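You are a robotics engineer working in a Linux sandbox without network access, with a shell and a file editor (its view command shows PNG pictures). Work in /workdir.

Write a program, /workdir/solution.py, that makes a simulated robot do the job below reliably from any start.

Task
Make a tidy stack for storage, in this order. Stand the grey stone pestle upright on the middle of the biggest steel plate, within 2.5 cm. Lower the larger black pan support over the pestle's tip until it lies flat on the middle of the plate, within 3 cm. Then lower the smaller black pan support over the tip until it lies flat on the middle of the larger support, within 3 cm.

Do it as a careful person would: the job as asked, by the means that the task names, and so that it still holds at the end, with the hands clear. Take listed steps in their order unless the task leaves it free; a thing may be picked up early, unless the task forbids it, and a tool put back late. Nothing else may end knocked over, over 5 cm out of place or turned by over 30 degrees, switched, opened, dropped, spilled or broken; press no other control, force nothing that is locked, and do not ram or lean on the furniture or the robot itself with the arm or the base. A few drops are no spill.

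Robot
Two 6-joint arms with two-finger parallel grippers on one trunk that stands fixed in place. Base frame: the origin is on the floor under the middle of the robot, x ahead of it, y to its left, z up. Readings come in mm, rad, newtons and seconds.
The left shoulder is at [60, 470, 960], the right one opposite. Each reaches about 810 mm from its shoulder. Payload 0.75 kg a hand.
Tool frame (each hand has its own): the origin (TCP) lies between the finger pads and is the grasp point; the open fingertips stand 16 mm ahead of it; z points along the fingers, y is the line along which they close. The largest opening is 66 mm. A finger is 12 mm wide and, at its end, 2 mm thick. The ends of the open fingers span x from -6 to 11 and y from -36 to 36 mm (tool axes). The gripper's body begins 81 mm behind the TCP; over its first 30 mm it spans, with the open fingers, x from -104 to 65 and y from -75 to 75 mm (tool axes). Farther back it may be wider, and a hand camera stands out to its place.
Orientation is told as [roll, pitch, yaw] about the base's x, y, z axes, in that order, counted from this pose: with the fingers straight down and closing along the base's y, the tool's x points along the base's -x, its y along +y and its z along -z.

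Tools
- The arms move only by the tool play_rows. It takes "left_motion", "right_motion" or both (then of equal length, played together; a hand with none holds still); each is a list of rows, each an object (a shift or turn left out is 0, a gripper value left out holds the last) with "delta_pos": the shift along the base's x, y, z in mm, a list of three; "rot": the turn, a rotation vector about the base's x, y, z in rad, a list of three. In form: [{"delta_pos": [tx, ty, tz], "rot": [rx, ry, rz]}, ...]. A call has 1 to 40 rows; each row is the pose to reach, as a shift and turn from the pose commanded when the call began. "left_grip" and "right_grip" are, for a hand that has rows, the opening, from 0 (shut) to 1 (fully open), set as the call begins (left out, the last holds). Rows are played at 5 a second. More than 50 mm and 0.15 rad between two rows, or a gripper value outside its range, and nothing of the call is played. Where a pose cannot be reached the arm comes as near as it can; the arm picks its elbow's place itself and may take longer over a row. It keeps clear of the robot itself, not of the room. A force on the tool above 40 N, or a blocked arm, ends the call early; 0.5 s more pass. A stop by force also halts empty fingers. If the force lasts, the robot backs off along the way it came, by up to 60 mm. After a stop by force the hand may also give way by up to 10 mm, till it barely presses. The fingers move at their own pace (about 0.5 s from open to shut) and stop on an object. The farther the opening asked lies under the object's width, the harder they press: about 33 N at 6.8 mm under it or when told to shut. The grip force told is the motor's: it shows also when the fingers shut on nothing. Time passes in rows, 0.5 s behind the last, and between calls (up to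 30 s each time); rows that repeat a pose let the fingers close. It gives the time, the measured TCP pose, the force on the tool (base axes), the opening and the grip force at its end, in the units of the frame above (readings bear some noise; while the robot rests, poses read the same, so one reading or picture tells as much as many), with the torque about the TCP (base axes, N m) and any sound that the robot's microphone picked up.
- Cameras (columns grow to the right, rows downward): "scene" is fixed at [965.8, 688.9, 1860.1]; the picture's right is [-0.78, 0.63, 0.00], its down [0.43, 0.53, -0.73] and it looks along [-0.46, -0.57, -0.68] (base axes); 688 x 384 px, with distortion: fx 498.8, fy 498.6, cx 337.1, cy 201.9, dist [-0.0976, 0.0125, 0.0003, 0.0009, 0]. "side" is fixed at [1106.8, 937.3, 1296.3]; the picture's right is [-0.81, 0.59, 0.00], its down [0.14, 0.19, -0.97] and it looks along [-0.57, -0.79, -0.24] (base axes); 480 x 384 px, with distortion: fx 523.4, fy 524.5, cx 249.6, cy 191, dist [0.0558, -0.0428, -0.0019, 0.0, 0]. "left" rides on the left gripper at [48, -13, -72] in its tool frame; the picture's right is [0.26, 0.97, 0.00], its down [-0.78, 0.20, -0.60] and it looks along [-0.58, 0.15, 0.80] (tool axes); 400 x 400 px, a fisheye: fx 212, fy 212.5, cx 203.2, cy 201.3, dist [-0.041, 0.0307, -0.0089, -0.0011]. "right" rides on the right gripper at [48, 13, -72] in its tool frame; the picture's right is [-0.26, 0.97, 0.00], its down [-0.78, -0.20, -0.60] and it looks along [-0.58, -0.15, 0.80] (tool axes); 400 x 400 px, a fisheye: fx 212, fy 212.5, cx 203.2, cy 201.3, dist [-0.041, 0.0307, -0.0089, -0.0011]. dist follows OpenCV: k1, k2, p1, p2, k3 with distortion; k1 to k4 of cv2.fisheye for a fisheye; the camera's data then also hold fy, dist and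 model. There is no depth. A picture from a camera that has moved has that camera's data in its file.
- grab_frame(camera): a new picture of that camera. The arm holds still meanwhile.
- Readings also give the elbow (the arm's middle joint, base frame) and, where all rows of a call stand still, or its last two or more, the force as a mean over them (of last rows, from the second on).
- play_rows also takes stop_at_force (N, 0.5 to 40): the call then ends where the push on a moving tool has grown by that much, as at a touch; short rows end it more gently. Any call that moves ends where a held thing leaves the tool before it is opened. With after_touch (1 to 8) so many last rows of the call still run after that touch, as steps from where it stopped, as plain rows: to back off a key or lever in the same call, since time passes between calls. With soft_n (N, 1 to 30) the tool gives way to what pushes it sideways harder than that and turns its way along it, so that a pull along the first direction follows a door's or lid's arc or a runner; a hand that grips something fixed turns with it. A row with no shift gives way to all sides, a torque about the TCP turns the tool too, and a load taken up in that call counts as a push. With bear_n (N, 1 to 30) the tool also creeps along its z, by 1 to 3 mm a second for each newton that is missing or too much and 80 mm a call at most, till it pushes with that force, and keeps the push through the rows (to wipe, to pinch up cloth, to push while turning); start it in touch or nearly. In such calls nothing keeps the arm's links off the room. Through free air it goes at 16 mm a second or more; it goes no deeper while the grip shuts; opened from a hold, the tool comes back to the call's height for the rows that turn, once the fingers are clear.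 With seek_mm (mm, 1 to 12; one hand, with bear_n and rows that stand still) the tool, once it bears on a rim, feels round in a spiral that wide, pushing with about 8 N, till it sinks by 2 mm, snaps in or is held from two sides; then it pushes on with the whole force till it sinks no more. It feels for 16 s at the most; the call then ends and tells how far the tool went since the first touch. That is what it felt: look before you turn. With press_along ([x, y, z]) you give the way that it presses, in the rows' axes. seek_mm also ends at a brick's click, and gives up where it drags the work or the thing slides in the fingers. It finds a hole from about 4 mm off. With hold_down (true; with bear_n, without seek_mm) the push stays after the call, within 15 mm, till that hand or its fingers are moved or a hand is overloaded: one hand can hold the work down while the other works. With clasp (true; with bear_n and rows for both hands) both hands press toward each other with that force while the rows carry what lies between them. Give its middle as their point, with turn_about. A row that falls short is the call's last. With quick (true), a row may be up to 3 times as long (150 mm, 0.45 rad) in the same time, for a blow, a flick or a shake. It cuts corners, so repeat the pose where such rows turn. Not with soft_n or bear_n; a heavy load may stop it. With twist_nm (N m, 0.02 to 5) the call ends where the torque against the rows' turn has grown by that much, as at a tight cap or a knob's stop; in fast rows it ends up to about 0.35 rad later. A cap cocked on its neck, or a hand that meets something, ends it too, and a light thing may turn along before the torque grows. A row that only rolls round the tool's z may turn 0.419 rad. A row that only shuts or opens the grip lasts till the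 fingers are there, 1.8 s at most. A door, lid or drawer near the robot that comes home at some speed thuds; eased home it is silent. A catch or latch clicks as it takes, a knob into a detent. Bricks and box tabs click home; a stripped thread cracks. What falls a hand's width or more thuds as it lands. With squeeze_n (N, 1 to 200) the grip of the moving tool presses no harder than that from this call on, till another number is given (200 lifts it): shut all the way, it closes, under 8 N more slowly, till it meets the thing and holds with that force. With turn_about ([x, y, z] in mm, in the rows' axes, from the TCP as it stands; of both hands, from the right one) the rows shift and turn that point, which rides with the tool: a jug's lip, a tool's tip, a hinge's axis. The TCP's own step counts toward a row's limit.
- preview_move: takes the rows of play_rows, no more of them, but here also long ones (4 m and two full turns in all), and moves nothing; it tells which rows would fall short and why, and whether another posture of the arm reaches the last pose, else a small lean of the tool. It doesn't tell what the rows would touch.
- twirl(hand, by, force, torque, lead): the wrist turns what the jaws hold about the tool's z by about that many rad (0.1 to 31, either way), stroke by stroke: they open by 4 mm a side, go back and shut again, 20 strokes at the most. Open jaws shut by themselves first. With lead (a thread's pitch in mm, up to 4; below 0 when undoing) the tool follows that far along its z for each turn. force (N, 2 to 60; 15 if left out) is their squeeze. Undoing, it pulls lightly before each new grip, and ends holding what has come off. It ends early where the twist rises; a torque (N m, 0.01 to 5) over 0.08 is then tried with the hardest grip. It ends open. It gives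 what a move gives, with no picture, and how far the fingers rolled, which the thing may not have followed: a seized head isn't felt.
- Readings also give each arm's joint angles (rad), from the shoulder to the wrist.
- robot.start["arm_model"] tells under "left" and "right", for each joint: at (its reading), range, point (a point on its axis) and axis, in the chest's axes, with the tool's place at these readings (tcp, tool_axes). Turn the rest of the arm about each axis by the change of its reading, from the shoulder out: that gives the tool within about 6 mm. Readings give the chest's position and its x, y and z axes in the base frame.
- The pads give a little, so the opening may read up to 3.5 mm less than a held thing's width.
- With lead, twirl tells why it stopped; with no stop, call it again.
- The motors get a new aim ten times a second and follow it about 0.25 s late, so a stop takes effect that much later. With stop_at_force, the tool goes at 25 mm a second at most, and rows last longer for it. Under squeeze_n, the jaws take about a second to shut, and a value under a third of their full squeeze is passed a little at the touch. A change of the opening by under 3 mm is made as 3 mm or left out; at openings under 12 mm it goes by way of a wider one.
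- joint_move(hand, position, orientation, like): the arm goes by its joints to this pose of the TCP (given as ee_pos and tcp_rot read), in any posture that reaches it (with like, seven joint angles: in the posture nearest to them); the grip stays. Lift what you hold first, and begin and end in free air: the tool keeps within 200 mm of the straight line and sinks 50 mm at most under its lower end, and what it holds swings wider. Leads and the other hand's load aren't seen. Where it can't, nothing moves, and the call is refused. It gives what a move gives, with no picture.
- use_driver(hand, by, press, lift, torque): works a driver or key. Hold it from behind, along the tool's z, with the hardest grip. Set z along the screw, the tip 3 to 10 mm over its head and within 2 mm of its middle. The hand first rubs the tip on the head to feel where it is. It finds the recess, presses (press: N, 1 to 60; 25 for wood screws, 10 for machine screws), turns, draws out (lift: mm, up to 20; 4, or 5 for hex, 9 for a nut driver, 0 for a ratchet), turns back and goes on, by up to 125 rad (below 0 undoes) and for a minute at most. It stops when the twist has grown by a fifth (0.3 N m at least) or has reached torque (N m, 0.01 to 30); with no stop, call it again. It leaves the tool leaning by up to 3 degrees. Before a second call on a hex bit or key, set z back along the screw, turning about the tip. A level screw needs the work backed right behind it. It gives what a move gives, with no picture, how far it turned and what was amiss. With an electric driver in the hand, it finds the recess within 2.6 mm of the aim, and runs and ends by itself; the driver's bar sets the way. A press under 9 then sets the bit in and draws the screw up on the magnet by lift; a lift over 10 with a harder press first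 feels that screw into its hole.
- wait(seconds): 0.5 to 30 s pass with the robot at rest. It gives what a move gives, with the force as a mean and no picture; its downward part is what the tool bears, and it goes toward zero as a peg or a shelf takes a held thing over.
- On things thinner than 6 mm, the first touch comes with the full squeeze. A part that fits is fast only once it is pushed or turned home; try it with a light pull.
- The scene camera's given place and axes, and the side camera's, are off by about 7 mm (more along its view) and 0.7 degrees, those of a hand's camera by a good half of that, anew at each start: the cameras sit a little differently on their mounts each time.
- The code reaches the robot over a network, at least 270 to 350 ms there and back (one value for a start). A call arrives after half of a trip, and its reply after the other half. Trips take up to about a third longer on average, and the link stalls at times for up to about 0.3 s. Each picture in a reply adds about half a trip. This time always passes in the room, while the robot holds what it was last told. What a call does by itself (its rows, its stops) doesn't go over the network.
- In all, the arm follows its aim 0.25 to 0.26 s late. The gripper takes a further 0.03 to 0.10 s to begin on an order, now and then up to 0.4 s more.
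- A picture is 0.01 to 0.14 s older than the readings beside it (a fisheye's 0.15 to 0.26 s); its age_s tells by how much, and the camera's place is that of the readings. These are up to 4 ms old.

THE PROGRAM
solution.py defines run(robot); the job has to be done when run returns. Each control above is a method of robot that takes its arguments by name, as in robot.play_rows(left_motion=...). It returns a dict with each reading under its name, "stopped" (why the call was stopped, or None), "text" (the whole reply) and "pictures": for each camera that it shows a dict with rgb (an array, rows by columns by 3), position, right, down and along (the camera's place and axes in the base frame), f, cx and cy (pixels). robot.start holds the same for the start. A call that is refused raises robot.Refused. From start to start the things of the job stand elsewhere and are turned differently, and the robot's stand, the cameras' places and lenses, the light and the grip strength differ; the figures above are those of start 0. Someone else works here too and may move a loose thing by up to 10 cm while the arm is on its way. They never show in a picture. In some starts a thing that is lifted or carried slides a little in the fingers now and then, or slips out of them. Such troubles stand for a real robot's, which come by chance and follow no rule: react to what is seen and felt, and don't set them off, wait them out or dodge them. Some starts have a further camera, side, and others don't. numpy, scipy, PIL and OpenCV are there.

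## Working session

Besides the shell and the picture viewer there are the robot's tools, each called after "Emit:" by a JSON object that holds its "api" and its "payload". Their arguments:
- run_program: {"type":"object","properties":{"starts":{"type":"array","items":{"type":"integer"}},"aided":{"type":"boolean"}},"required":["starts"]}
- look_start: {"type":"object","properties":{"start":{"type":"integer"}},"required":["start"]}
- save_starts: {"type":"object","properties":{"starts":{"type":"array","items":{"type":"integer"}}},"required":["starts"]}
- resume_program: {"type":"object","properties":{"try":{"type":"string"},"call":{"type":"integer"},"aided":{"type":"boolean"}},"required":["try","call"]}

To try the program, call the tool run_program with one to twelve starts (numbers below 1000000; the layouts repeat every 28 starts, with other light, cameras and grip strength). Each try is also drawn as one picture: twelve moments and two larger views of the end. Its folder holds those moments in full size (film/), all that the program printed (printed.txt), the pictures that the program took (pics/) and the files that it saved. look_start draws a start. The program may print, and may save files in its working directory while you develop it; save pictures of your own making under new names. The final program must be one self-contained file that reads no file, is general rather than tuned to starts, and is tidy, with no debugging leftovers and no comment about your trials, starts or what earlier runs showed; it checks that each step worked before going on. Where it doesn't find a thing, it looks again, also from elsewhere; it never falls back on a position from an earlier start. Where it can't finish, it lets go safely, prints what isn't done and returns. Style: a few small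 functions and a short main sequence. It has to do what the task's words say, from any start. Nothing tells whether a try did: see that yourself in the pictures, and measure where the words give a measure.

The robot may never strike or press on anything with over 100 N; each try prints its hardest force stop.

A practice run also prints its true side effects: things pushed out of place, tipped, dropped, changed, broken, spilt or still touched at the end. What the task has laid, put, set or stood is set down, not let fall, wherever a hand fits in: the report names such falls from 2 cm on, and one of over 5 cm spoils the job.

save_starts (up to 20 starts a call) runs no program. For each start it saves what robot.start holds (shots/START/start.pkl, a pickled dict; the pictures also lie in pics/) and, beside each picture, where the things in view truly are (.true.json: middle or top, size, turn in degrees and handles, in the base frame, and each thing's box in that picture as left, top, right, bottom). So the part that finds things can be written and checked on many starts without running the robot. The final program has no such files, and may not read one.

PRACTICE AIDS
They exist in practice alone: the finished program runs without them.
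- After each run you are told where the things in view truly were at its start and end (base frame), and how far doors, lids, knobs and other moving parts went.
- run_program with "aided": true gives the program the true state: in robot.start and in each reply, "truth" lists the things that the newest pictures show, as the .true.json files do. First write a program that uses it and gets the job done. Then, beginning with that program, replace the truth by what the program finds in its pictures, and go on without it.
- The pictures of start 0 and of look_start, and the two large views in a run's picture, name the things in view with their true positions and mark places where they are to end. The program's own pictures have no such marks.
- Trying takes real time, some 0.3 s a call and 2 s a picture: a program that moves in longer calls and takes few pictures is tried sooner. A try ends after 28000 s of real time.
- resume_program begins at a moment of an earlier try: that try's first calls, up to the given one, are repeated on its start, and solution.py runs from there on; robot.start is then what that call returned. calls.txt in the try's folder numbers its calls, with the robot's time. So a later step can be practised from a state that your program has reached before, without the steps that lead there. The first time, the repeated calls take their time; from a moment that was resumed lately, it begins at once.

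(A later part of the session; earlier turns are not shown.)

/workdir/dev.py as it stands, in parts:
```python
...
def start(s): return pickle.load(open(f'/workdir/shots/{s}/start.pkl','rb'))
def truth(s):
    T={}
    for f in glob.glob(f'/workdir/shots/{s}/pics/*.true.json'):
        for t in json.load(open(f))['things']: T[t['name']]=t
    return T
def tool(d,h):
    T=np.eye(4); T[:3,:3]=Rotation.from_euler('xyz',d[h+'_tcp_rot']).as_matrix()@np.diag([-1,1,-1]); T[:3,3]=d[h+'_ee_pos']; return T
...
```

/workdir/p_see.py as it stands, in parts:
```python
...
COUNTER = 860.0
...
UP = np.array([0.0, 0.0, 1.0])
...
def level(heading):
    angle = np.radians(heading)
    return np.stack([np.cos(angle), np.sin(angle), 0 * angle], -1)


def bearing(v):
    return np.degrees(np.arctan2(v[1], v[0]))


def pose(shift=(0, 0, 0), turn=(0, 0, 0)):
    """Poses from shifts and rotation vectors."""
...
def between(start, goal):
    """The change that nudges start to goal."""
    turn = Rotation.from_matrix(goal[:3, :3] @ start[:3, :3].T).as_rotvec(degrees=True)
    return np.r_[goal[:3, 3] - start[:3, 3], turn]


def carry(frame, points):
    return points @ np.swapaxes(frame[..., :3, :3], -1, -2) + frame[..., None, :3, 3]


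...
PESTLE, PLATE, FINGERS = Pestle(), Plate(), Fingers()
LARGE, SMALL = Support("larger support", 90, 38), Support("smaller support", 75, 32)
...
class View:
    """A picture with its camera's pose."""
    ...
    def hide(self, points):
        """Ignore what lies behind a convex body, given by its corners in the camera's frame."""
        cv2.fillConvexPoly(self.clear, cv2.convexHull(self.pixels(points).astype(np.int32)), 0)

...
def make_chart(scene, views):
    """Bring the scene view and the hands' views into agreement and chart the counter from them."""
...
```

```bash
cd /workdir && cat dev.py && cat g2.py && cat mont.py && cat solution.py
```

```text
import pickle,json,glob,cv2,numpy as np
from mont import montage
from lib0 import draw,big
from scipy.spatial.transform import Rotation
np.set_printoptions(suppress=True,linewidth=200)
def start(s): return pickle.load(open(f'/workdir/shots/{s}/start.pkl','rb'))
def truth(s):
    T={}
    for f in glob.glob(f'/workdir/shots/{s}/pics/*.true.json'):
        for t in json.load(open(f))['things']: T[t['name']]=t
    return T
def tool(d,h):
    T=np.eye(4); T[:3,:3]=Rotation.from_euler('xyz',d[h+'_tcp_rot']).as_matrix()@np.diag([-1,1,-1]); T[:3,3]=d[h+'_ee_pos']; return T
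def overlay(im,view,shape,frame,col=(0,255,0),S=2):
    loc=np.linalg.inv(view.pose)@frame; eye=np.linalg.inv(loc)[None,None,:3,3]
    P=shape.outline(eye)[0].reshape(-1,3); draw(im,view.pixels(P@loc[:3,:3].T+loc[:3,3]),col,S); return im
from p_see import *; from dev import *
import time,sys
names={'stone pestle':PESTLE,'steel dinner plate':PLATE,'middle pan support':LARGE,'near pan support':SMALL}
t0=time.time()
for s in range(int(sys.argv[1]),40,2):
    d=start(s); sc=View(d['pictures']['scene']); T=truth(s); o=f'{s:2d}'; vs=[]
    for h in('left','right'):
        v=View(d['pictures'][h]); t=tool(d,h)
        f,r=fit([v],FINGERS,t,(4,4,4,0,0,0),4); mount=np.linalg.inv(f)@v.pose; v.pose=t@mount; o+=f' {r:.2f}'
        for sg in(1,-1): v.hide(carry(np.linalg.inv(mount),FINGERS.corners*[1,sg,1]))
        vs.append(v)
    p0=sc.pose; ch=make_chart(sc,vs); o+=str(between(p0,sc.pose).round(1))
    for n,sh in names.items():
        f,r=search([sc]+vs,sh); e=np.linalg.norm(f[:2,3]-T[n]['centre'][:2])
        o+=f" | {e:4.0f} {r:.2f}"+('!!' if e>25 else '  ')
    print(o,flush=True)
print(time.time()-t0)
import cv2,numpy as np,sys
def montage(ims,cols,out,scale=1,gamma=0.75,labels=None):
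    o=[]
    for i,im in enumerate(ims):
        if isinstance(im,str): lab=im.split('/')[-1]; im=cv2.imread(im)
        else: lab=labels[i] if labels else ''
        im=np.clip(255*(im/255.)**gamma,0,255).astype(np.uint8)
        if scale!=1: im=cv2.resize(im,None,fx=scale,fy=scale,interpolation=cv2.INTER_CUBIC if scale>1 else cv2.INTER_AREA)
        im=im.copy(); cv2.putText(im,lab,(3,14),0,0.5,(0,255,255),1); o.append(im)
    H=max(a.shape[0] for a in o); W=max(a.shape[1] for a in o)
    o=[np.pad(a,((0,H-a.shape[0]),(0,W-a.shape[1]),(0,0))) for a in o]
    while len(o)%cols: o.append(np.zeros_like(o[0]))
    cv2.imwrite(out,np.vstack([np.hstack(o[i:i+cols]) for i in range(0,len(o),cols)]))
if __name__=='__main__':
    montage(sys.argv[4:],int(sys.argv[1]),sys.argv[3],float(sys.argv[2]))
import numpy as np, pickle, os
from scipy.spatial.transform import Rotation as Rot
R0=np.diag([-1.,1,-1])
LOG=[]
def ori(head,pitch,roll=0):
    return (Rot.from_euler('z',head,degrees=True)*Rot.from_euler('y',-pitch,degrees=True)).as_matrix()@R0@Rot.from_euler('z',roll,degrees=True).as_matrix()
class B:
    def __init__(s,robot): s.r=robot; s.last=robot.start
    def pose(s,h):
        return np.array(s.last[h+'_ee_pos']),Rot.from_euler('xyz',s.last[h+'_tcp_rot']).as_matrix()@R0
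    def move(s,h,p,R,step=30,**kw):
        p0,R0_=s.pose(h)
        d=np.array(p)-p0; w=Rot.from_matrix(R@R0_.T).as_rotvec()
        n=int(max(1,np.ceil(np.linalg.norm(d)/step),np.ceil(np.linalg.norm(w)/0.12)))
        rows=[dict(delta_pos=list(d*k/n),rot=list(w*k/n)) for k in list(range(1,n+1))+[n]]
        s.last=s.r.play_rows(**{h+'_motion':rows},**kw)
        p1,R1=s.pose(h)
        print(h,'t',s.last['time_s'],'err',np.round(p1-p,1),np.round(np.degrees(Rot.from_matrix(R1@R.T).as_rotvec()),1),'F',s.last[h+'_contact_force'],'q',s.last[h+'_joint angles'],s.last['stopped'],list(s.last.get('pictures',{})))
    def shot(s,c,tag):
        r=s.r.grab_frame(camera=c)
        LOG.append(dict(tag=tag,cam=c,reply=r,last={k:v for k,v in s.last.items() if k!='pictures'}))
        return r
def run(robot):
    b=B(robot)
    print(os.getcwd(),os.listdir('.'),os.path.exists('/workdir/shots'))
    T={t['name']:t for t in robot.start['truth']} if isinstance(robot.start['truth'],list) else robot.start['truth']
    print(T)
    big=np.array(T['middle pan support']['centre']); small=np.array(T['near pan support']['centre']); pes=np.array(T['stone pestle']['centre'])
    def go(h,p,R,tag):
        for i in range(3): b.move(h,p,R)
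        b.shot(h,tag)
    print(b.shot('left','start')['text'])
    go('left',[300,300,1100],ori(-30,0),'l0')
    print(b.last['text'])
    for i,(hd,pt,back,z) in enumerate([(40,0,40,980),(40,0,50,930),(90,20,110,960),(90,45,130,950),(90,45,110,920),(60,45,130,950),(20,45,120,950)]):
        u=np.array([np.cos(np.radians(hd)),np.sin(np.radians(hd)),0])
        p=big-back*u; p[2]=z
        go('right',p,ori(hd,pt),f'big{i}')
    b.shot('scene','s0'); b.shot('side','s0')
    go('right',[330,-300,1080],ori(30,30),'r1')
    for i,(hd,pt,back,z) in enumerate([(-30,0,40,1000),(-60,20,100,960),(-87,45,120,950),(-87,45,100,920)]):
        u=np.array([np.cos(np.radians(hd)),np.sin(np.radians(hd)),0])
        p=small-back*u; p[2]=z
        go('left',p,ori(hd,pt),f'small{i}')
    b.shot('scene','s1'); b.shot('side','s1')
    go('left',[350,300,1020],ori(-60,45),'l1')
    for i,(hd,pt,back,z) in enumerate([(-45,30,110,1020),(-45,60,120,980),(-45,60,60,980),(-45,75,60,970)]):
        u=np.array([np.cos(np.radians(hd)),np.sin(np.radians(hd)),0])
        p=pes-back*u; p[2]=z
        go('left',p,ori(hd,pt),f'pes{i}')
    b.shot('scene','s2'); b.shot('side','s2'); b.shot('right','s2')
    pickle.dump(LOG,open('log.pkl','wb'))
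```

View /workdir/start0/pics/000_scene.png

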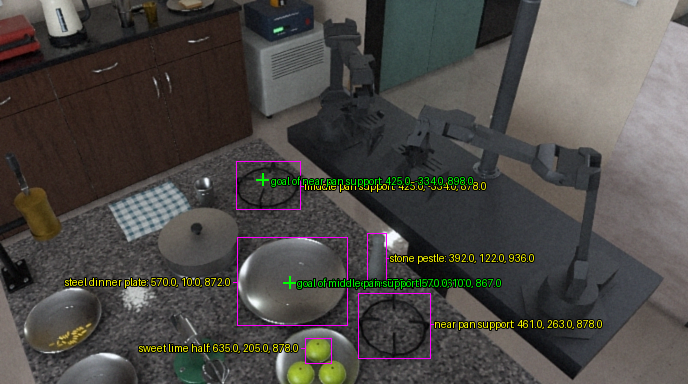

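```bash
cd /workdir && ls runs/003_start0 runs/003_start0/pics | head -80 && cat tab.py && python3 tab.py | head -60; python3 mont.py 5 0.8 v/m0.png $(ls runs/003_start0/pics/*left.png runs/003_start0/pics/*right.png | sort | head -20)
```

```text
runs/003_start0:
calls.txt
film
film.png
log.pkl
pics
printed.txt
solution.py

runs/003_start0/pics:
000_left.json
000_left.png
000_right.json
000_right.png
000_scene.json
000_scene.png
000_side.json
000_side.png
001_left.json
001_left.png
006_left.json
006_left.png
011_right.json
011_right.png
015_right.json
015_right.png
020_right.json
020_right.png
025_right.json
025_right.png
030_right.json
030_right.png
035_right.json
035_right.png
040_right.json
040_right.png
041_scene.json
041_scene.png
042_side.json
042_side.png
047_right.json
047_right.png
052_left.json
052_left.png
057_left.json
057_left.png
062_left.json
062_left.png
066_left.json
066_left.png
067_scene.json
067_scene.png
068_side.json
068_side.png
073_left.json
073_left.png
077_left.json
077_left.png
082_left.json
082_left.png
087_left.json
087_left.png
092_left.json
092_left.png
093_scene.json
093_scene.png
094_side.json
094_side.png
095_right.json
095_right.png
import json,glob,pickle,os
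for s in sorted(int(x) for x in os.listdir('shots'))[:28]:
    T={}
    for f in glob.glob(f'shots/{s}/pics/*.true.json'):
        for t in json.load(open(f))['things']: T[t['name']]=t
    g=lambda n:(T[n]['centre'][:2],T[n]['yaw']) if n in T else None
    print(s,g('steel dinner plate')[0],g('stone pestle')[0],g('middle pan support'),g('near pan support'))
0 [570.0, 10.0] [392.0, 122.0] ([425.0, -334.0], -90.0) ([461.0, 263.0], 3.0)
1 [570.0, 10.0] [335.0, 133.0] ([448.0, -277.0], 0.0) ([413.0, 305.0], -8.0)
2 [570.0, 10.0] [378.0, 122.0] ([438.0, -371.0], -174.0) ([385.0, 308.0], 3.0)
3 [570.0, 60.0] [340.0, 104.0] ([419.0, -309.0], 40.0) ([434.0, 499.0], -76.0)
4 [570.0, 10.0] [323.0, 125.0] ([417.0, -330.0], 176.0) ([391.0, 321.0], 133.0)
5 [620.0, -40.0] [395.0, -17.0] ([503.0, -398.0], -177.0) ([419.0, 291.0], -89.0)
6 [570.0, 10.0] [389.0, 25.0] ([420.0, -257.0], 168.0) ([447.0, 407.0], 78.0)
7 [570.0, 10.0] [321.0, 238.0] ([398.0, -315.0], -46.0) ([478.0, 422.0], 92.0)
8 [570.0, 10.0] [379.0, 30.0] ([439.0, -338.0], -14.0) ([430.0, 378.0], -133.0)
9 [570.0, 10.0] [337.0, 77.0] ([456.0, -386.0], 4.0) ([402.0, 323.0], 96.0)
10 [570.0, 60.0] [328.0, 75.0] ([403.0, -276.0], -62.0) ([396.0, 367.0], -124.0)
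11 [570.0, 10.0] [371.0, 52.0] ([403.0, -309.0], 159.0) ([441.0, 327.0], -30.0)
12 [570.0, 60.0] [388.0, 225.0] ([396.0, -302.0], 91.0) ([433.0, 353.0], -95.0)
13 [570.0, 10.0] [506.0, 197.0] ([408.0, -276.0], 107.0) ([433.0, 348.0], 82.0)
14 [570.0, 10.0] [345.0, 104.0] ([407.0, -393.0], 6.0) ([392.0, 369.0], -81.0)
15 [570.0, 10.0] [387.0, 133.0] ([424.0, -374.0], 89.0) ([435.0, 374.0], 4.0)
16 [570.0, 10.0] [382.0, 122.0] ([450.0, -283.0], -9.0) ([449.0, 413.0], 112.0)
17 [570.0, 60.0] [390.0, 178.0] ([447.0, -246.0], -13.0) ([430.0, 404.0], -90.0)
18 [570.0, -40.0] [445.0, 171.0] ([396.0, -417.0], -135.0) ([448.0, 351.0], -72.0)
19 [570.0, -40.0] [326.0, 209.0] ([402.0, -344.0], -64.0) ([450.0, 250.0], 90.0)
20 [570.0, 60.0] [493.0, 267.0] ([427.0, -231.0], -34.0) ([428.0, 405.0], -88.0)
21 [570.0, 10.0] [331.0, 66.0] ([426.0, -299.0], 50.0) ([394.0, 381.0], -158.0)
22 [570.0, -40.0] [339.0, 11.0] ([403.0, -442.0], -152.0) ([370.0, 296.0], -86.0)
23 [570.0, 10.0] [344.0, 94.0] ([437.0, -252.0], -102.0) ([431.0, 317.0], -95.0)
24 [570.0, -40.0] [324.0, 3.0] ([424.0, -424.0], 143.0) ([365.0, 284.0], -176.0)
25 [570.0, 60.0] [441.0, 285.0] ([441.0, -234.0], 18.0) ([433.0, 470.0], 92.0)
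26 [570.0, -40.0] [361.0, -37.0] ([396.0, -364.0], 116.0) ([405.0, 265.0], 1.0)
27 [570.0, 60.0] [384.0, 185.0] ([392.0, -297.0], 176.0) ([417.0, 311.0], -86.0)
```

View /workdir/v/m0.png

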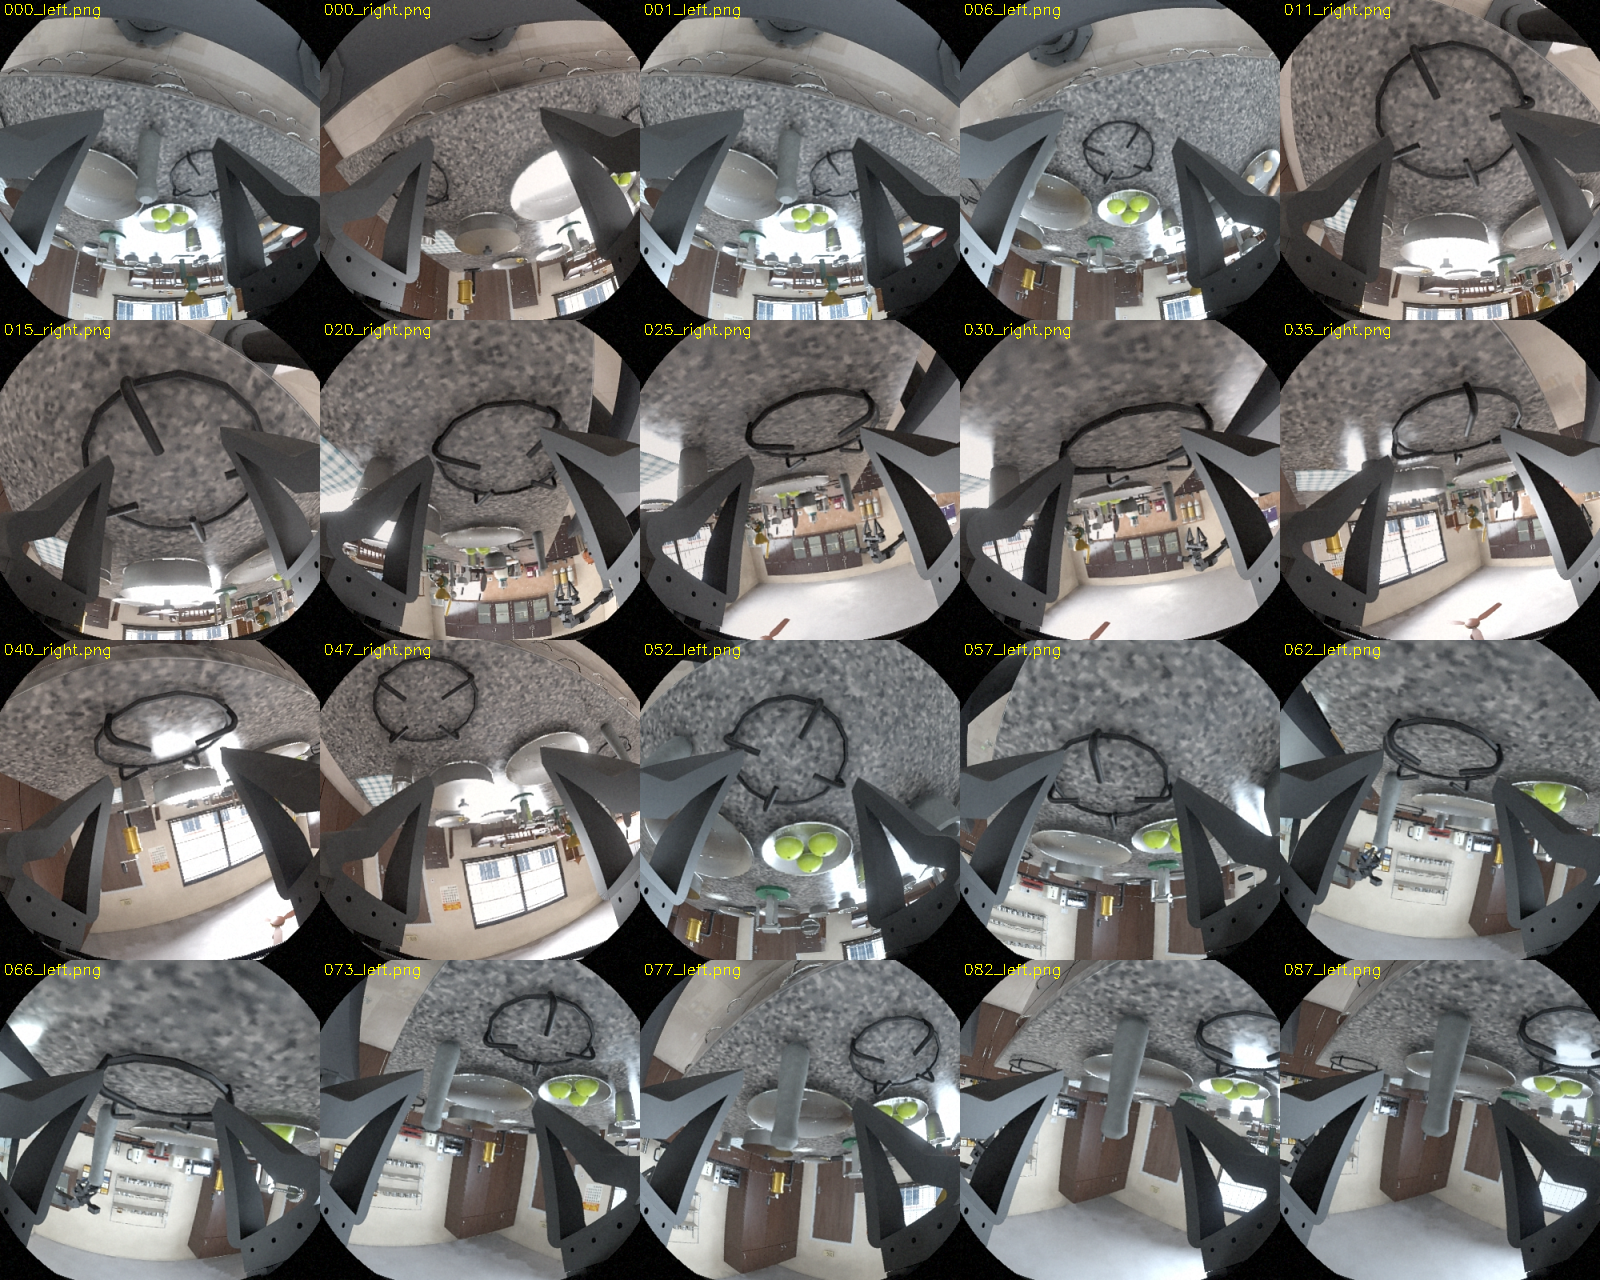

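```bash
cd /workdir && cat > c1.py <<'E'
from p_see import *; from dev import *
L=pickle.load(open('runs/003_start0/log.pkl','rb'))
d=start(0)
nom={h:np.linalg.inv(tool(d,h))@View(d['pictures'][h]).pose for h in('left','right')}
for e in L:
    h=e['cam']
    if h in nom:
        v=View(e['reply']['pictures'][h]); t=tool(e['last'],h)
        print(e['tag'],between(t,v.pose@np.linalg.inv(nom[h])).round(2), e['last'][h+'_joint angles'], e['last'][h+'_contact_force'])
print(d['arm_model']['left'])
print([ (k,type(v).__name__) for k,v in d.items()])
for n,t in truth(0).items(): print(n,t)
E
python3 c1.py; cat runs/003_start0/printed.txt | head -30 | cut -c1-600
```

```text
start [ 0.01 -0.12  0.    0.   -0.   -0.03] [1.045, 0.211, 0.0, 1.232, 0.002, 1.712, 1.044] [1.2, -0.4, -0.6]
l0 [ 0.07 -0.22 -0.17 -0.01  0.02  0.1 ] [0.618, -0.208, 0.0, 1.663, 0.002, 1.689, 0.094] [10.3, -5.9, 6.1]
big0 [-0.45 -0.53  0.12 -0.02 -0.    0.  ] [0.316, 0.016, 0.0, 1.831, 0.002, 1.304, -0.375] [-6.8, -2.8, -0.2]
big1 [-0.57 -0.62 -0.01 -0.11 -0.    0.08] [0.309, 0.044, 0.0, 1.976, 0.002, 1.127, -0.387] [1.0, 1.0, 0.8]
big2 [-0.1  -0.53 -0.28 -0.11 -0.02 -0.08] [-0.115, 0.093, 0.0, 1.836, 0.365, 1.274, -1.805] [-12.5, 2.1, -1.8]
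big3 [ 0.06 -0.3  -0.13 -0.01  0.06 -0.  ] [-0.356, 0.237, 0.0, 1.85, 0.735, 1.445, -2.178] [-3.9, 3.2, 2.4]
big4 [-0.41 -0.17 -0.33 -0.04  0.04  0.09] [-0.305, 0.274, 0.0, 1.913, 0.766, 1.335, -2.213] [1.2, -0.8, 2.6]
big5 [-0.07  0.12  0.08 -0.02  0.06  0.12] [-0.408, -0.188, 0.0, 2.377, 0.93, 1.066, -1.972] [-2.3, 3.2, -4.0]
big6 [ 0.07  0.37 -0.2   0.08  0.1   0.02] [0.374, -0.656, 0.0, 2.723, -0.038, 0.29, 0.047] [7.2, 3.7, -2.7]
r1 [-0.12  0.27 -0.6  -0.02  0.13  0.03] [0.585, -0.461, 0.0, 2.037, -0.033, 1.044, 0.066] [-8.6, -3.1, -9.4]
small0 [ 0.07 -0.86 -0.49  0.03  0.02  0.03] [0.471, 0.19, 0.0, 1.525, 0.0, 1.422, -0.052] [-0.4, -0.2, 4.0]
small1 [ 0.28 -0.94 -0.02  0.04 -0.06  0.01] [0.188, -0.047, 0.0, 2.011, 0.321, 0.97, -1.016] [11.5, -2.3, 0.0]
small2 [ 0.44 -1.24  0.23  0.01 -0.09  0.01] [-0.138, 0.243, 0.0, 1.838, 0.831, 1.278, -2.005] [-9.4, -0.6, 0.9]
small3 [ 0.26 -1.16  0.44  0.04 -0.1   0.03] [-0.086, 0.29, 0.0, 1.888, 0.869, 1.176, -2.042] [-6.7, -1.6, 0.5]
l1 [ 0.   -0.68  0.26 -0.04 -0.05 -0.01] [0.216, -0.393, 0.0, 2.299, 0.796, 0.817, -1.269] [11.2, -1.3, 2.8]
pes0 [ 0.2  -0.82  0.33  0.01 -0.03  0.04] [0.826, -0.257, 0.0, 2.068, -0.024, 0.815, 0.047] [-7.9, 6.7, -6.8]
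pes1 [ 0.05 -0.75  0.42  0.04 -0.02  0.05] [0.834, -0.358, 0.0, 2.508, -0.876, 0.045, 0.902] [7.8, -9.9, 2.0]
pes2 [ 0.13 -0.72  0.45  0.03  0.01  0.04] [0.82, -0.346, 0.0, 2.499, -0.887, 0.016, 0.904] [-10.3, 7.3, -0.4]
pes3 [-0.06 -0.51  0.24  0.   -0.07  0.02] [0.819, -0.346, 0.0, 2.496, -0.878, 0.016, 0.897] [-8.1, 5.3, 0.9]
s2 [-0.19  0.19 -0.13  0.03  0.09  0.02] [0.583, -0.454, 0.0, 2.028, -0.033, 1.045, 0.066] [-0.3, -0.3, -0.9]
{'at': [1.0451, 0.21066, 0.0, 1.23133, 0.00105, 1.71287, 1.04371], 'range': [[-3.05433, 3.05433], [-1.81514, 1.22173], [0.0, 0.0], [0.03491, 3.10669], [-3.05433, 3.05433], [-1.8326, 2.19911], [-3.05433, 3.05433]], 'point': [[60.0, 470.0, -48.1], [60.0, 470.0, 0.0], [60.0, 470.0, 0.0], [120.7, 365.4, 280.9], [220.2, 193.8, 306.6], [270.0, 108.0, 319.4], [269.2, 109.2, 214.7]], 'axis': [[0.0, 0.0, -1.0], [0.865, 0.5018, 0.0], [0.0, 0.0, 0.0], [0.865, 0.5018, 0.0], [-0.4977, 0.8578, -0.1284], [0.865, 0.5017, -0.0011], [0.0076, -0.011, 0.9999]], 'slides': [False, False, False, False, False, False, False], 'tcp': [268.6, 110.2, 119.7], 'tool_axes': [[-1.0, 0.0007, 0.0068], [0.0007, 0.9999, 0.011], [-0.0068, 0.011, -0.9999]]}
[('stopped', 'NoneType'), ('text', 'str'), ('time_s', 'float'), ('left_ee_pos', 'list'), ('left_tcp_rot', 'list'), ('left_contact_force', 'list'), ('left_ft_torque', 'list'), ('left_width', 'float'), ('left_grasp_force', 'float'), ('left_joint angles', 'list'), ('left_elbow', 'list'), ('right_ee_pos', 'list'), ('right_tcp_rot', 'list'), ('right_contact_force', 'list'), ('right_ft_torque', 'list'), ('right_width', 'float'), ('right_grasp_force', 'float'), ('right_joint angles', 'list'), ('right_elbow', 'list'), ('chest position', 'list'), ('chest axes', 'list'), ('pictures', 'dict'), ('arm_model', 'dict')]
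stone pestle {'name': 'stone pestle', 'centre': [392.0, 122.0, 936.0], 'size': [42.0, 42.0, 152.0], 'yaw': -16.0, 'tilt': 0, 'foot_top_z': [860.0, 1012.0], 'handles': [[392.0, 122.0, 960.0]], 'box': [168, 162, 201, 256]}
steel dinner plate {'name': 'steel dinner plate', 'centre': [570.0, 10.0, 872.0], 'size': [270.0, 270.0, 24.0], 'yaw': 90.0, 'tilt': 0, 'foot_top_z': [860.0, 884.0], 'box': [59, 186, 181, 279]}
middle pan support {'name': 'middle pan support', 'centre': [425.0, -334.0, 878.0], 'size': [189.0, 189.0, 37.0], 'yaw': -90.0, 'tilt': 0, 'foot_top_z': [860.0, 897.0], 'box': [-30, 95, 20, 168]}
near pan support {'name': 'near pan support', 'centre': [461.0, 263.0, 878.0], 'size': [159.0, 159.0, 37.0], 'yaw': 3.0, 'tilt': 0, 'foot_top_z': [860.0, 897.0], 'box': [212, 187, 274, 253]}
fourth top prep drawer {'name': 'fourth top prep drawer', 'centre': [440.0, 165.0, 717.0], 'handles': [[311.0, 165.0, 732.0]], 'moves': 'slides', 'axis': [-1.0, 0.0, 0.0], 'now': 0.0, 'shut_open': [0.0, 290.0], 'box': [111, 93, 299, 141]}
sweet lime half {'name': 'sweet lime half', 'centre': [635.0, 205.0, 878.0], 'size': [58.0, 55.0, 28.0], 'yaw': -90.0, 'tilt': 0, 'foot_top_z': [864.0, 892.0], 'box': [188, 259, 213, 278]}
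/workdir/runs/003_start0 ['.link', 'solution.py', 'printed.txt', 'pics'] True
{'stone pestle': {'name': 'stone pestle', 'centre': [392.0, 122.0, 936.0], 'size': [42.0, 42.0, 152.0], 'yaw': -16.0, 'tilt': 0, 'foot_top_z': [860.0, 1012.0], 'handles': [[392.0, 122.0, 960.0]]}, 'steel dinner plate': {'name': 'steel dinner plate', 'centre': [570.0, 10.0, 872.0], 'size': [270.0, 270.0, 24.0], 'yaw': 90.0, 'tilt': 0, 'foot_top_z': [860.0, 884.0]}, 'middle pan support': {'name': 'middle pan support', 'centre': [425.0, -334.0, 878.0], 'size': [189.0, 189.0, 37.0], 'yaw': -90.0, 'tilt': 0, 'foot_top_z': [860.0, 897.0]}, 'near pan support': {'name': 'near pan support', 'centre': [
taken
left t 2.8 err [ 1.7 -0.2 -1.3] [-0.5  1.   0.1] F [10.5, -9.0, 5.0] q [0.602, -0.199, 0.0, 1.66, 0.017, 1.689, 0.08] None []
left t 4.1 err [0.8 0.8 0.4] [-0.   0.2  0.1] F [10.5, -7.0, 7.3] q [0.611, -0.206, 0.0, 1.662, 0.003, 1.689, 0.087] None []
left t 5.3 err [-0.4 -0.4  0.7] [ 0.1  0.1 -0. ] F [10.3, -5.9, 6.1] q [0.618, -0.208, 0.0, 1.663, 0.002, 1.689, 0.094] None []
time_s: 5.3
left_ee_pos: [299.6, 299.6, 1100.7]
left_tcp_rot: [0.0, 0.003, -0.524]
left_contact_force: [10.3, -5.9, 6.1]
left_ft_torque: [-0.07, 0.12, -0.04]
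left_width: 66.1
left_grasp_force: 0.1
left_joint angles: [0.618, -0.208, 0.0, 1.663, 0.002, 1.689, 0.094]
left_elbow: [57.0, 472.0, 1265.9]
right_ee_pos: [266.3, -114.5, 1080.6]
right_tcp_rot: [-0.01, 0.005, 0.0]
right_contact_force: [-0.9, -4.1, -3.2]
right_ft_torque: [0.28, -0.07, 0.04]
right_width: 66.1
right_grasp_force: 0.2
right_joint angles: [1.045, 0.192, 0.0, 1.255, 0.0, 1.707, 1.044]
right_elbow: [118.0, -369.9, 1243.1]
left joints allow a turn about the tool's z of: [3.142, -2.967]
chest position: [0.1, -0.1, 960.1]
chest axes: [[1.0, 0.0, 0.0], [0.0, 1.0, 0.0], [0.0, 0.0, 1.0]]
right t 8.9 err [-0.5  0.   7.1] [0.9 0.4 0.1] F [2.1, 1.1, 6.4] q [0.309, 0.005, 0.0, 1.81, 0.017, 1.328, -0.396] None []
right t 10.1 err [ 0.2 -1.   0.5] [ 0.4 -0.2  0.1] F [2.9, 0.0, 6.7] q [0.312, 0.007, 0.0, 1.831, 0.005, 1.3, -0.389] None []
right t 11.3 err [-0.9 -0.7 -2.2] [-0.   0.5 -0.4] F [-6.8, -2.8, -0.2] q [0.316, 0.016, 0.0, 1.831, 0.002, 1.304, -0.375] None []
right t 13.3 err [2.1 1.1 2.6] [ 0.1 -0.1  0.1] F [2.7, 1.5, 7.0] q [0.309, 0.042, 0.0, 1.958, 0.0, 1.141, -0.391] None []
```

```bash
cd /workdir && cat > p_move.py <<'E'


# ---------------------------------------------------------------- the arms

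def aim(point, heading, pitch):
    """A tool pose with the fingers pitched from straight down toward the heading."""
    return pose(point, heading * UP) @ pose(turn=(0, 180 - pitch, 0))


def raised(frame, height):
    return pose(height * UP) @ frame


def backed(tool, distance):
    return tool @ pose(-distance * UP)


class Arm:
    def __init__(self, robot, side):
        self.robot, self.side, self.reply = robot, side, robot.start
        self.sign = 1 if side == "left" else -1
        self.shoulder = np.array([60, 470 * self.sign, 960])
        self.error = np.eye(4)
        view = View(robot.start["pictures"][side])
        self.mount = inv(fit([view], FINGERS, self.tool(), (4, 4, 4, 0, 0, 0), 4)[0]) @ view.pose

    def read(self, name):
        return self.reply[f"{self.side}_{name}"]

    def tool(self):
        """Where the hand truly is, as far as known."""
        turn = Rotation.from_euler("xyz", self.read("tcp_rot")).as_rotvec(degrees=True)
        return pose(self.read("ee_pos"), turn) @ aim((0, 0, 0), 0, 0) @ self.error

    def play(self, changes, **options):
        rows = [{"delta_pos": c[:3].tolist(), "rot": np.radians(c[3:]).tolist()} for c in changes]
        self.reply = self.robot.play_rows(**{f"{self.side}_motion": rows}, **options)

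    def move(self, goal, step=35):
        change = between(self.tool(), goal)
        count = int(min(38, 1.6 * max(norm(change[:3]) / step, norm(change[3:]) / 6)) + 1)
        self.play(np.outer(np.sin(np.r_[1:count + 1, count] * np.pi / 2 / count) ** 2, change))

    def grip(self, opening):
        self.play(np.zeros((4, 6)), **{f"{self.side}_grip": opening})

    def picture(self):
        view = View(self.robot.grab_frame(camera=self.side)["pictures"][self.side])
        view.pose = self.tool() @ self.mount
        finger = FINGERS.corners - [0, 33 - self.read("width") / 2, 0]
        for sign in (1, -1):
            view.hide(carry(inv(self.mount), finger * [1, sign, 1]))
        return view

    def trust(self, view):
        self.error = self.error @ inv(self.tool()) @ view.pose @ inv(self.mount)

    def radial(self, frame):
        return bearing(frame[:3, 3] - self.shoulder)

    def strain(self, tool):
        """How awkward a pose is: 0 if easy, 1 or more near full reach or with a straight wrist."""
        wrist = backed(tool, 200)[:3, 3] - self.shoulder
        reach = norm(wrist)
        slope = np.degrees(np.arcsin(wrist[2] / reach) - np.arccos(min(reach / 606, 1)))
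        down, side, _ = tool[:3, 2] @ aim(wrist, bearing(wrist), 90 + slope)[:3, :3]
        bend = np.hypot(max(down, 0), side) + min(down, 0)
        return max(0, (reach - 530) / 55, (230 - reach) / 50, (0.4 - bend) / 0.25) ** 2


class Kitchen:
    def __init__(self, robot):
        self.robot = robot
        self.arms = [Arm(robot, side) for side in ("left", "right")]
        for arm in self.arms:
            self.park(arm)
        scene = View(robot.grab_frame(camera="scene")["pictures"]["scene"])
        views = [arm.picture() for arm in self.arms]
        self.chart = make_chart(scene, views)
        self.scene_pose = scene.pose
        for arm, view in zip(self.arms, views):
            arm.trust(view)
        self.places = {thing: search([scene, *views], thing)[0] for thing in (PLATE, PESTLE, LARGE, SMALL)}

    def park(self, arm):
        arm.move(aim((310, 270 * arm.sign, COUNTER + 260), -30 * arm.sign, 10))

    def scene(self):
        view = View(self.robot.grab_frame(camera="scene")["pictures"]["scene"])
        view.pose = self.scene_pose
        return view

    def look(self, arm):
        view = arm.picture()
        locate(view, self.chart, (5, 5, 5, 2, 2, 2), 12)
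        arm.trust(view)
        return view


GRIPS = {PESTLE: (0, 115), LARGE: (70, 31), SMALL: (58, 31)}
RESTS = {PESTLE: 4, LARGE: 7, SMALL: 38.5}


def plan(kitchen, thing):
    place, plate, (radius, height) = kitchen.places[thing], kitchen.places[PLATE], GRIPS[thing]
    options = []
    for arm, pitch in itertools.product(kitchen.arms, (45, 50, 55, 60)):
        for heading in range(0, 360, 10 if thing is PESTLE else 90):
            grip = aim(height * UP - radius * level(heading), heading, pitch)
            tool = place @ grip
            swing = (bearing(tool[:3, 2]) - arm.radial(tool) + 180) % 360 - 180
            end = pose(plate[:3, 3], (arm.radial(plate) - heading) * UP)
            cost = (arm.strain(tool) + arm.strain(raised(end @ grip, 50 if thing is PESTLE else 180))
                    + (pitch - 45) / 20 + ((swing + 20 * arm.sign) / 70) ** 2)
            options.append((cost, arm, grip, end))
    return min(options, key=lambda option: option[0])[1:]


def transfer(kitchen, thing):
    arm, grip, end = plan(kitchen, thing)
    places, yaw = kitchen.places, 6 * (thing is not PESTLE)
    arm.move(raised(backed(places[thing] @ grip, 90), 70))
    for back in (90, 45, 0, 0):
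        places[thing] = fit([kitchen.look(arm)], thing, places[thing], (6, 6, 1, 0, 0, yaw))[0]
        arm.move(backed(places[thing] @ grip, back), 15)
    places[thing] = fit([kitchen.look(arm)], thing, places[thing], (3, 3, 1, 0, 0, yaw))[0]
    grip = inv(places[thing]) @ arm.tool()
    arm.grip(0)
    kitchen.look(arm)
    arm.move(raised(arm.tool(), 50), 12)
    base = PLATE if thing is PESTLE else PESTLE
    heights = (45, 45, 15, 5) if thing is PESTLE else (185 - RESTS[thing], 185 - RESTS[thing], 110 - RESTS[thing], 15, 5)
    for k, height in enumerate((*heights, -2)):
        view = kitchen.look(arm)
        held = fit([view], thing, arm.tool() @ inv(grip), (2, 2, 2, 2, 2, 2))[0]
        grip = inv(held) @ arm.tool()
        places[base] = fit([view], base, places[base], (4, 4, 1, 0, 0, 0))[0]
        end[:3, 3] = *places[base][:2, 3], COUNTER + RESTS[thing]
        if k == 0 and thing is not PESTLE:
            arm.move(raised(arm.tool(), 135), 20)
        arm.move(raised(end, height) @ grip, 20 if k == 0 else 10)
    kitchen.look(arm)
    arm.grip(1 if thing is PESTLE else 0.5)
    kitchen.look(arm)
    arm.move(backed(arm.tool(), 90), 15)
    places[thing] = fit([kitchen.look(arm)], thing, end, (4, 4, 2, 1, 1, yaw))[0]
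    arm.move(raised(arm.tool(), 80))
    arm.grip(1)
    kitchen.park(arm)


def run(robot):
    kitchen = Kitchen(robot)
    for thing in (PESTLE, LARGE, SMALL):
        transfer(kitchen, thing)
E
cat > p_dev.py <<'E'


# ======== development logging (not part of the final program) ========
import pickle as _pickle, time as _time, traceback as _tb
np.set_printoptions(suppress=True, linewidth=220, precision=1)
_LOG = []
_NAMES = {'stone pestle': PESTLE, 'steel dinner plate': PLATE, 'middle pan support': LARGE, 'near pan support': SMALL}
_TRUTH = {}
_N = [0]
def _truth(reply):
    for t in reply.get('truth', None) or []:
        if t['name'] in _NAMES: _TRUTH[_NAMES[t['name']].name] = (t, _N[0])
class _Proxy:
    def __init__(s, r):
        s._r = r; s.start = r.start; s.Refused = r.Refused; _truth(r.start)
    def __getattr__(s, name):
        def call(**kw):
            rep = getattr(s._r, name)(**kw); _N[0] += 1; _truth(rep)
            _LOG.append(('call', _N[0], name, kw, {k: v for k, v in rep.items() if k != 'pictures'}))
            if name == 'play_rows':
                for h in ('left', 'right'):
                    if h + '_motion' in kw:
                        last = kw[h + '_motion'][-1]
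                        print(f"[{_N[0]}] t={rep['time_s']} {h} n={len(kw[h+'_motion'])} d={np.array(last['delta_pos'])} r={np.degrees(last['rot'])} -> {rep[h+'_ee_pos']} F={rep[h+'_contact_force']} w={rep[h+'_width']} gf={rep[h+'_grasp_force']} q={np.degrees(rep[h+'_joint angles'])[[0,4,5,6]].round()}",
                              {k: v for k, v in kw.items() if 'motion' not in k} or '', rep['stopped'] or '', 'OUT-OF-REACH' * ('out of reach' in rep['text']),
                              [l for l in rep['text'].split('\n') if 'sound' in l or 'heard' in l] or '')
            return rep
        return call
_View_init = View.__init__
def _vi(s, picture):
    _View_init(s, picture); s.n = _N[0]
View.__init__ = _vi
def _pack(v): return dict(n=v.n, lens=v.lens, pose=v.pose.copy(), clear=v.clear > 0)
_PACKS = {}
def _note(kind, views, shape, guess, res):
    f, r = res[:2]; name = getattr(shape, 'name', 'fingers'); s = ''
    if name in _TRUTH:
        t, n = _TRUTH[name]; hh = t['size'][2] / 2 if t['tilt'] < 3 else {'pestle': 76, 'plate': 12}.get(name, 18.5)
        s = f" | true{t['centre']} tilt {t['tilt']} yaw {t['yaw']} err {carry(f, hh * UP[None])[0] - t['centre']}" + (' (old)' if n != _N[0] else '')
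    print(f"      {kind} {name} r={r:.2f} at {f[:3,3]} tilt {np.degrees(f[:2,2])} yaw {bearing(f[:3,0]):.0f}", '' if guess is None else f"moved {between(guess, f)}", s)
    for v in views: _PACKS[id(v), v.n] = _pack(v)
    _LOG.append((kind, _N[0], name, [(id(v), v.n) for v in views], None if guess is None else guess.copy(), f.copy(), r, _TRUTH.get(name)))
_fit, _search, _locate, _depth = fit, search, locate, [0]
def fit(views, shape, guess, *a, **k):
    res = _fit(views, shape, guess, *a, **k)
    if not _depth[0]: _note('fit', views, shape, guess, res)
    return res
def search(views, shape, *a, **k):
    _depth[0] += 1; res = _search(views, shape, *a, **k); _depth[0] -= 1
    _note('search', views, shape, None, res)
    return res
def locate(view, chart, *a, **k):
    p = view.pose.copy(); res = _locate(view, chart, *a, **k)
    print(f"   [{_N[0]}] locate n={len(res[0])} {between(p, view.pose)} cam z={view.pose[2,3]-COUNTER:.0f}")
    _PACKS[id(view), view.n] = _pack(view); _LOG.append(('locate', _N[0], (id(view), view.n), p, len(res[0]), dict(_TRUTH))); _PACKS['chart'] = chart
    return res
_run = run
def run(robot):
    try:
        _run(_Proxy(robot))
    except Exception:
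        _tb.print_exc()
    finally:
        print('cpu', _time.process_time())
        _pickle.dump((_LOG, _PACKS), open('log.pkl', 'wb'))
E
sed -i 's/^import numpy as np$/import numpy as np\nfrom numpy.linalg import inv, norm/; s/np\.linalg\.inv(/inv(/g; s/np\.linalg\.norm(/norm(/g' p_see.py
cat > mk.sh <<'E'
#!/bin/sh
cd /workdir
cat p_see.py p_move.py > clean.py
if [ "$1" = clean ]; then cp clean.py solution.py; else cat clean.py p_dev.py > solution.py; fi
python3 -c "import solution"
E
chmod +x mk.sh; ./mk.sh; head -15 solution.py
```

```text
"""Stand the pestle on the big steel plate and lower both pan supports over it.

Things are found by fitting their outlines to the pictures. The arms' readings are
degrees off, so each hand picture is first located on the counter's speckle.
Lengths are in mm, angles in degrees, poses are 4x4 matrices in the base frame.
"""
import itertools

import cv2
import numpy as np
from numpy.linalg import inv, norm
from scipy.optimize import least_squares
from scipy.spatial.transform import Rotation

COUNTER = 860.0
```

Emit:
{"api": "run_program", "payload": {"starts": [0], "aided": true}}

```text
start 0: the program ran to its end; ended at 208 s after 104 calls; force stops 0; side effects: pestle tipped; picture: runs/004_start0/film.png
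truly, at the start (base frame, mm): stone pestle middle [392.0, 122.0, 936.0], turned -16.0 degrees; steel dinner plate middle [570.0, 10.0, 872.0], turned 90.0 degrees; middle pan support middle [425.0, -334.0, 878.0], turned -90.0 degrees; near pan support middle [461.0, 263.0, 878.0], turned 3.0 degrees; fourth top prep drawer middle [440.0, 165.0, 717.0], slid to 0.0 (shut 0.0, open 290.0); sweet lime half middle [635.0, 205.0, 878.0], turned -90.0 degrees
truly, at the end (base frame, mm): stone pestle middle [612.0, 87.0, 892.0], turned -36.0 degrees; steel dinner plate middle [570.0, 10.0, 872.0], turned 90.0 degrees; middle pan support middle [573.0, 17.0, 905.0], turned -82.0 degrees; near pan support middle [552.0, 35.0, 932.0], turned 8.0 degrees; mustard seed tumbler middle [600.0, -390.0, 895.0], turned -90.0 degrees; sweet lime half middle [635.0, 205.0, 878.0], turned -90.0 degrees; sweet lime half middle [645.0, 270.0, 878.0], turned -90.0 degrees; fruit plate middle [660.0, 235.0, 869.0], turned -90.0 degrees; fifth top prep drawer middle [440.0, -305.0, 717.0], slid to 0.0 (shut 0.0, open 290.0); spice box lid middle [700.0, -230.0, 932.0], turned -90.0 degrees
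truly, parts that move: fourth top prep drawer slides from 0 (shut) to 290 (open) mm: 0 at the start, 0 to 0 on the way, 0 at the end; fifth top prep drawer slides from 0 (shut) to 290 (open) mm: 0 at the start, 0 to 0 on the way, 0 at the end; coconut scraper crank turns from 0 (shut) to 360 (open) degrees: 0 at the start, 0 to 0 on the way, 0 at the end; fifth middle prep drawer slides from 0 (shut) to 290 (open) mm: 0 at the start, 0 to 0 on the way, 0 at the end
[-6.4 -4.3  1.8 -0.   0.   0. ]  | true[612.0, 88.0, 892.0] tilt 83 yaw -36.0 err [-20.2 -71.7  44.9]
[92] t=186.4 left n=9 d=[ -8.3  -1.8 -45.5] r=[-0.2 -0.7  1.9] -> [552.1, 65.7, 958.2] F=[15.4, -11.2, 4.1] w=8.4 gf=32.7 q=[39.  3. 27. -2.]    
   [93] locate n=69 [-3.8 -0.2  1.3 -0.2  0.2 -0. ] cam z=112
      fit smaller support r=0.20 at [589.5  21.5 930.4] tilt [-2.6  1.7] yaw 49 moved [-1.3  1.8  3.6 -1.4 -1.1  0.8]  | true[590.0, 23.0, 947.0] tilt 2 yaw 4.0 err [-1.3 -0.9  1.9]
      fit pestle r=0.16 at [593.9  11.5 861.8] tilt [ 0.7 -0.9] yaw 28 moved [ 3.1 -6.   0.9 -0.  -0.   0. ]  | true[613.0, 87.0, 892.0] tilt 83 yaw -35.0 err [-18.1 -76.7  45.8]
[94] t=189.5 left n=6 d=[  5.8 -10.6 -23.9] r=[ 1.7  2.6 -0.2] -> [556.3, 54.8, 954.4] F=[-13.9, 11.3, 4.6] w=8.0 gf=33.7 q=[40.  2. 29. -1.]    
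   [95] locate n=71 [ 2.8 -1.1 -1.2 -0.  -0.4 -0.4] cam z=108
      fit smaller support r=0.14 at [598.5   8.8 929.4] tilt [-2.5  2. ] yaw 49 moved [ 2.5 -0.1  3.9 -0.5 -0.4  0.5]  | true[594.0, 14.0, 937.0] tilt 11 yaw 3.0 err [ 3.6 -4.5 10.9]
      fit pestle r=0.18 at [587.1   8.8 862.6] tilt [ 0.7 -0.9] yaw 28 moved [-6.8 -2.7  0.9  0.  -0.   0. ]  | true[614.0, 87.0, 892.0] tilt 83 yaw -35.0 err [-25.9 -79.4  46.6]
[96] t=192.8 left n=6 d=[-10.   -0.5 -29.6] r=[ 2.1  2.5 -0.5] -> [554.7, 53.4, 946.5] F=[11.4, -8.4, 20.9] w=6.3 gf=33.0 q=[40.  2. 29. -1.]    
   [97] locate n=68 [-1.2 -2.7 -1.9 -0.2  0.3  0.2] cam z=99
[98] t=195.4 left n=4 d=[0. 0. 0.] r=[0. 0. 0.] -> [551.5, 55.0, 933.8] F=[7.1, -4.3, 15.4] w=33.2 gf=0.0 q=[40.  2. 30.  0.] {'left_grip': 0.5}   
   [99] locate n=37 [ 4.4  5.5  2.7  0.2 -0.1 -0.7] cam z=92
[100] t=199.2 left n=11 d=[-46.5  39.4  66.2] r=[0. 0. 0.] -> [500.7, 92.5, 962.4] F=[14.7, -11.9, -2.6] w=33.2 gf=0.1 q=[40.  2. 32.  0.]    
   [101] locate n=101 [-2.5 -2.6 -0.9  0.2 -0.2  0.7] cam z=124
      fit smaller support r=0.18 at [589.5   3.5 900.2] tilt [ 4.  -1.2] yaw 55 moved [ 2.4 -5.3  1.7  1.4  4.   6.5]  | true[552.0, 35.0, 932.0] tilt 18 yaw 8.0 err [ 38.8 -31.8 -13.3]
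[102] t=202.0 left n=5 d=[ 0.  0. 80.] r=[0. 0. 0.] -> [500.6, 93.1, 1035.7] F=[0.1, 1.2, -9.3] w=33.2 gf=0.0 q=[40.  2. 46.  1.]    
[103] t=203.9 left n=4 d=[0. 0. 0.] r=[0. 0. 0.] -> [500.5, 93.1, 1038.2] F=[-0.1, 1.3, -8.5] w=66.1 gf=0.1 q=[40.  1. 47.  1.] {'left_grip': 1}   
[104] t=207.5 left n=14 d=[-187.3  183.5   85.4] r=[15.7 23.4 10.7] -> [315.6, 270.3, 1144.6] F=[9.3, -7.2, 4.8] w=66.1 gf=0.2 q=[38. -0. 92. 10.]    
cpu 39.642631604
```

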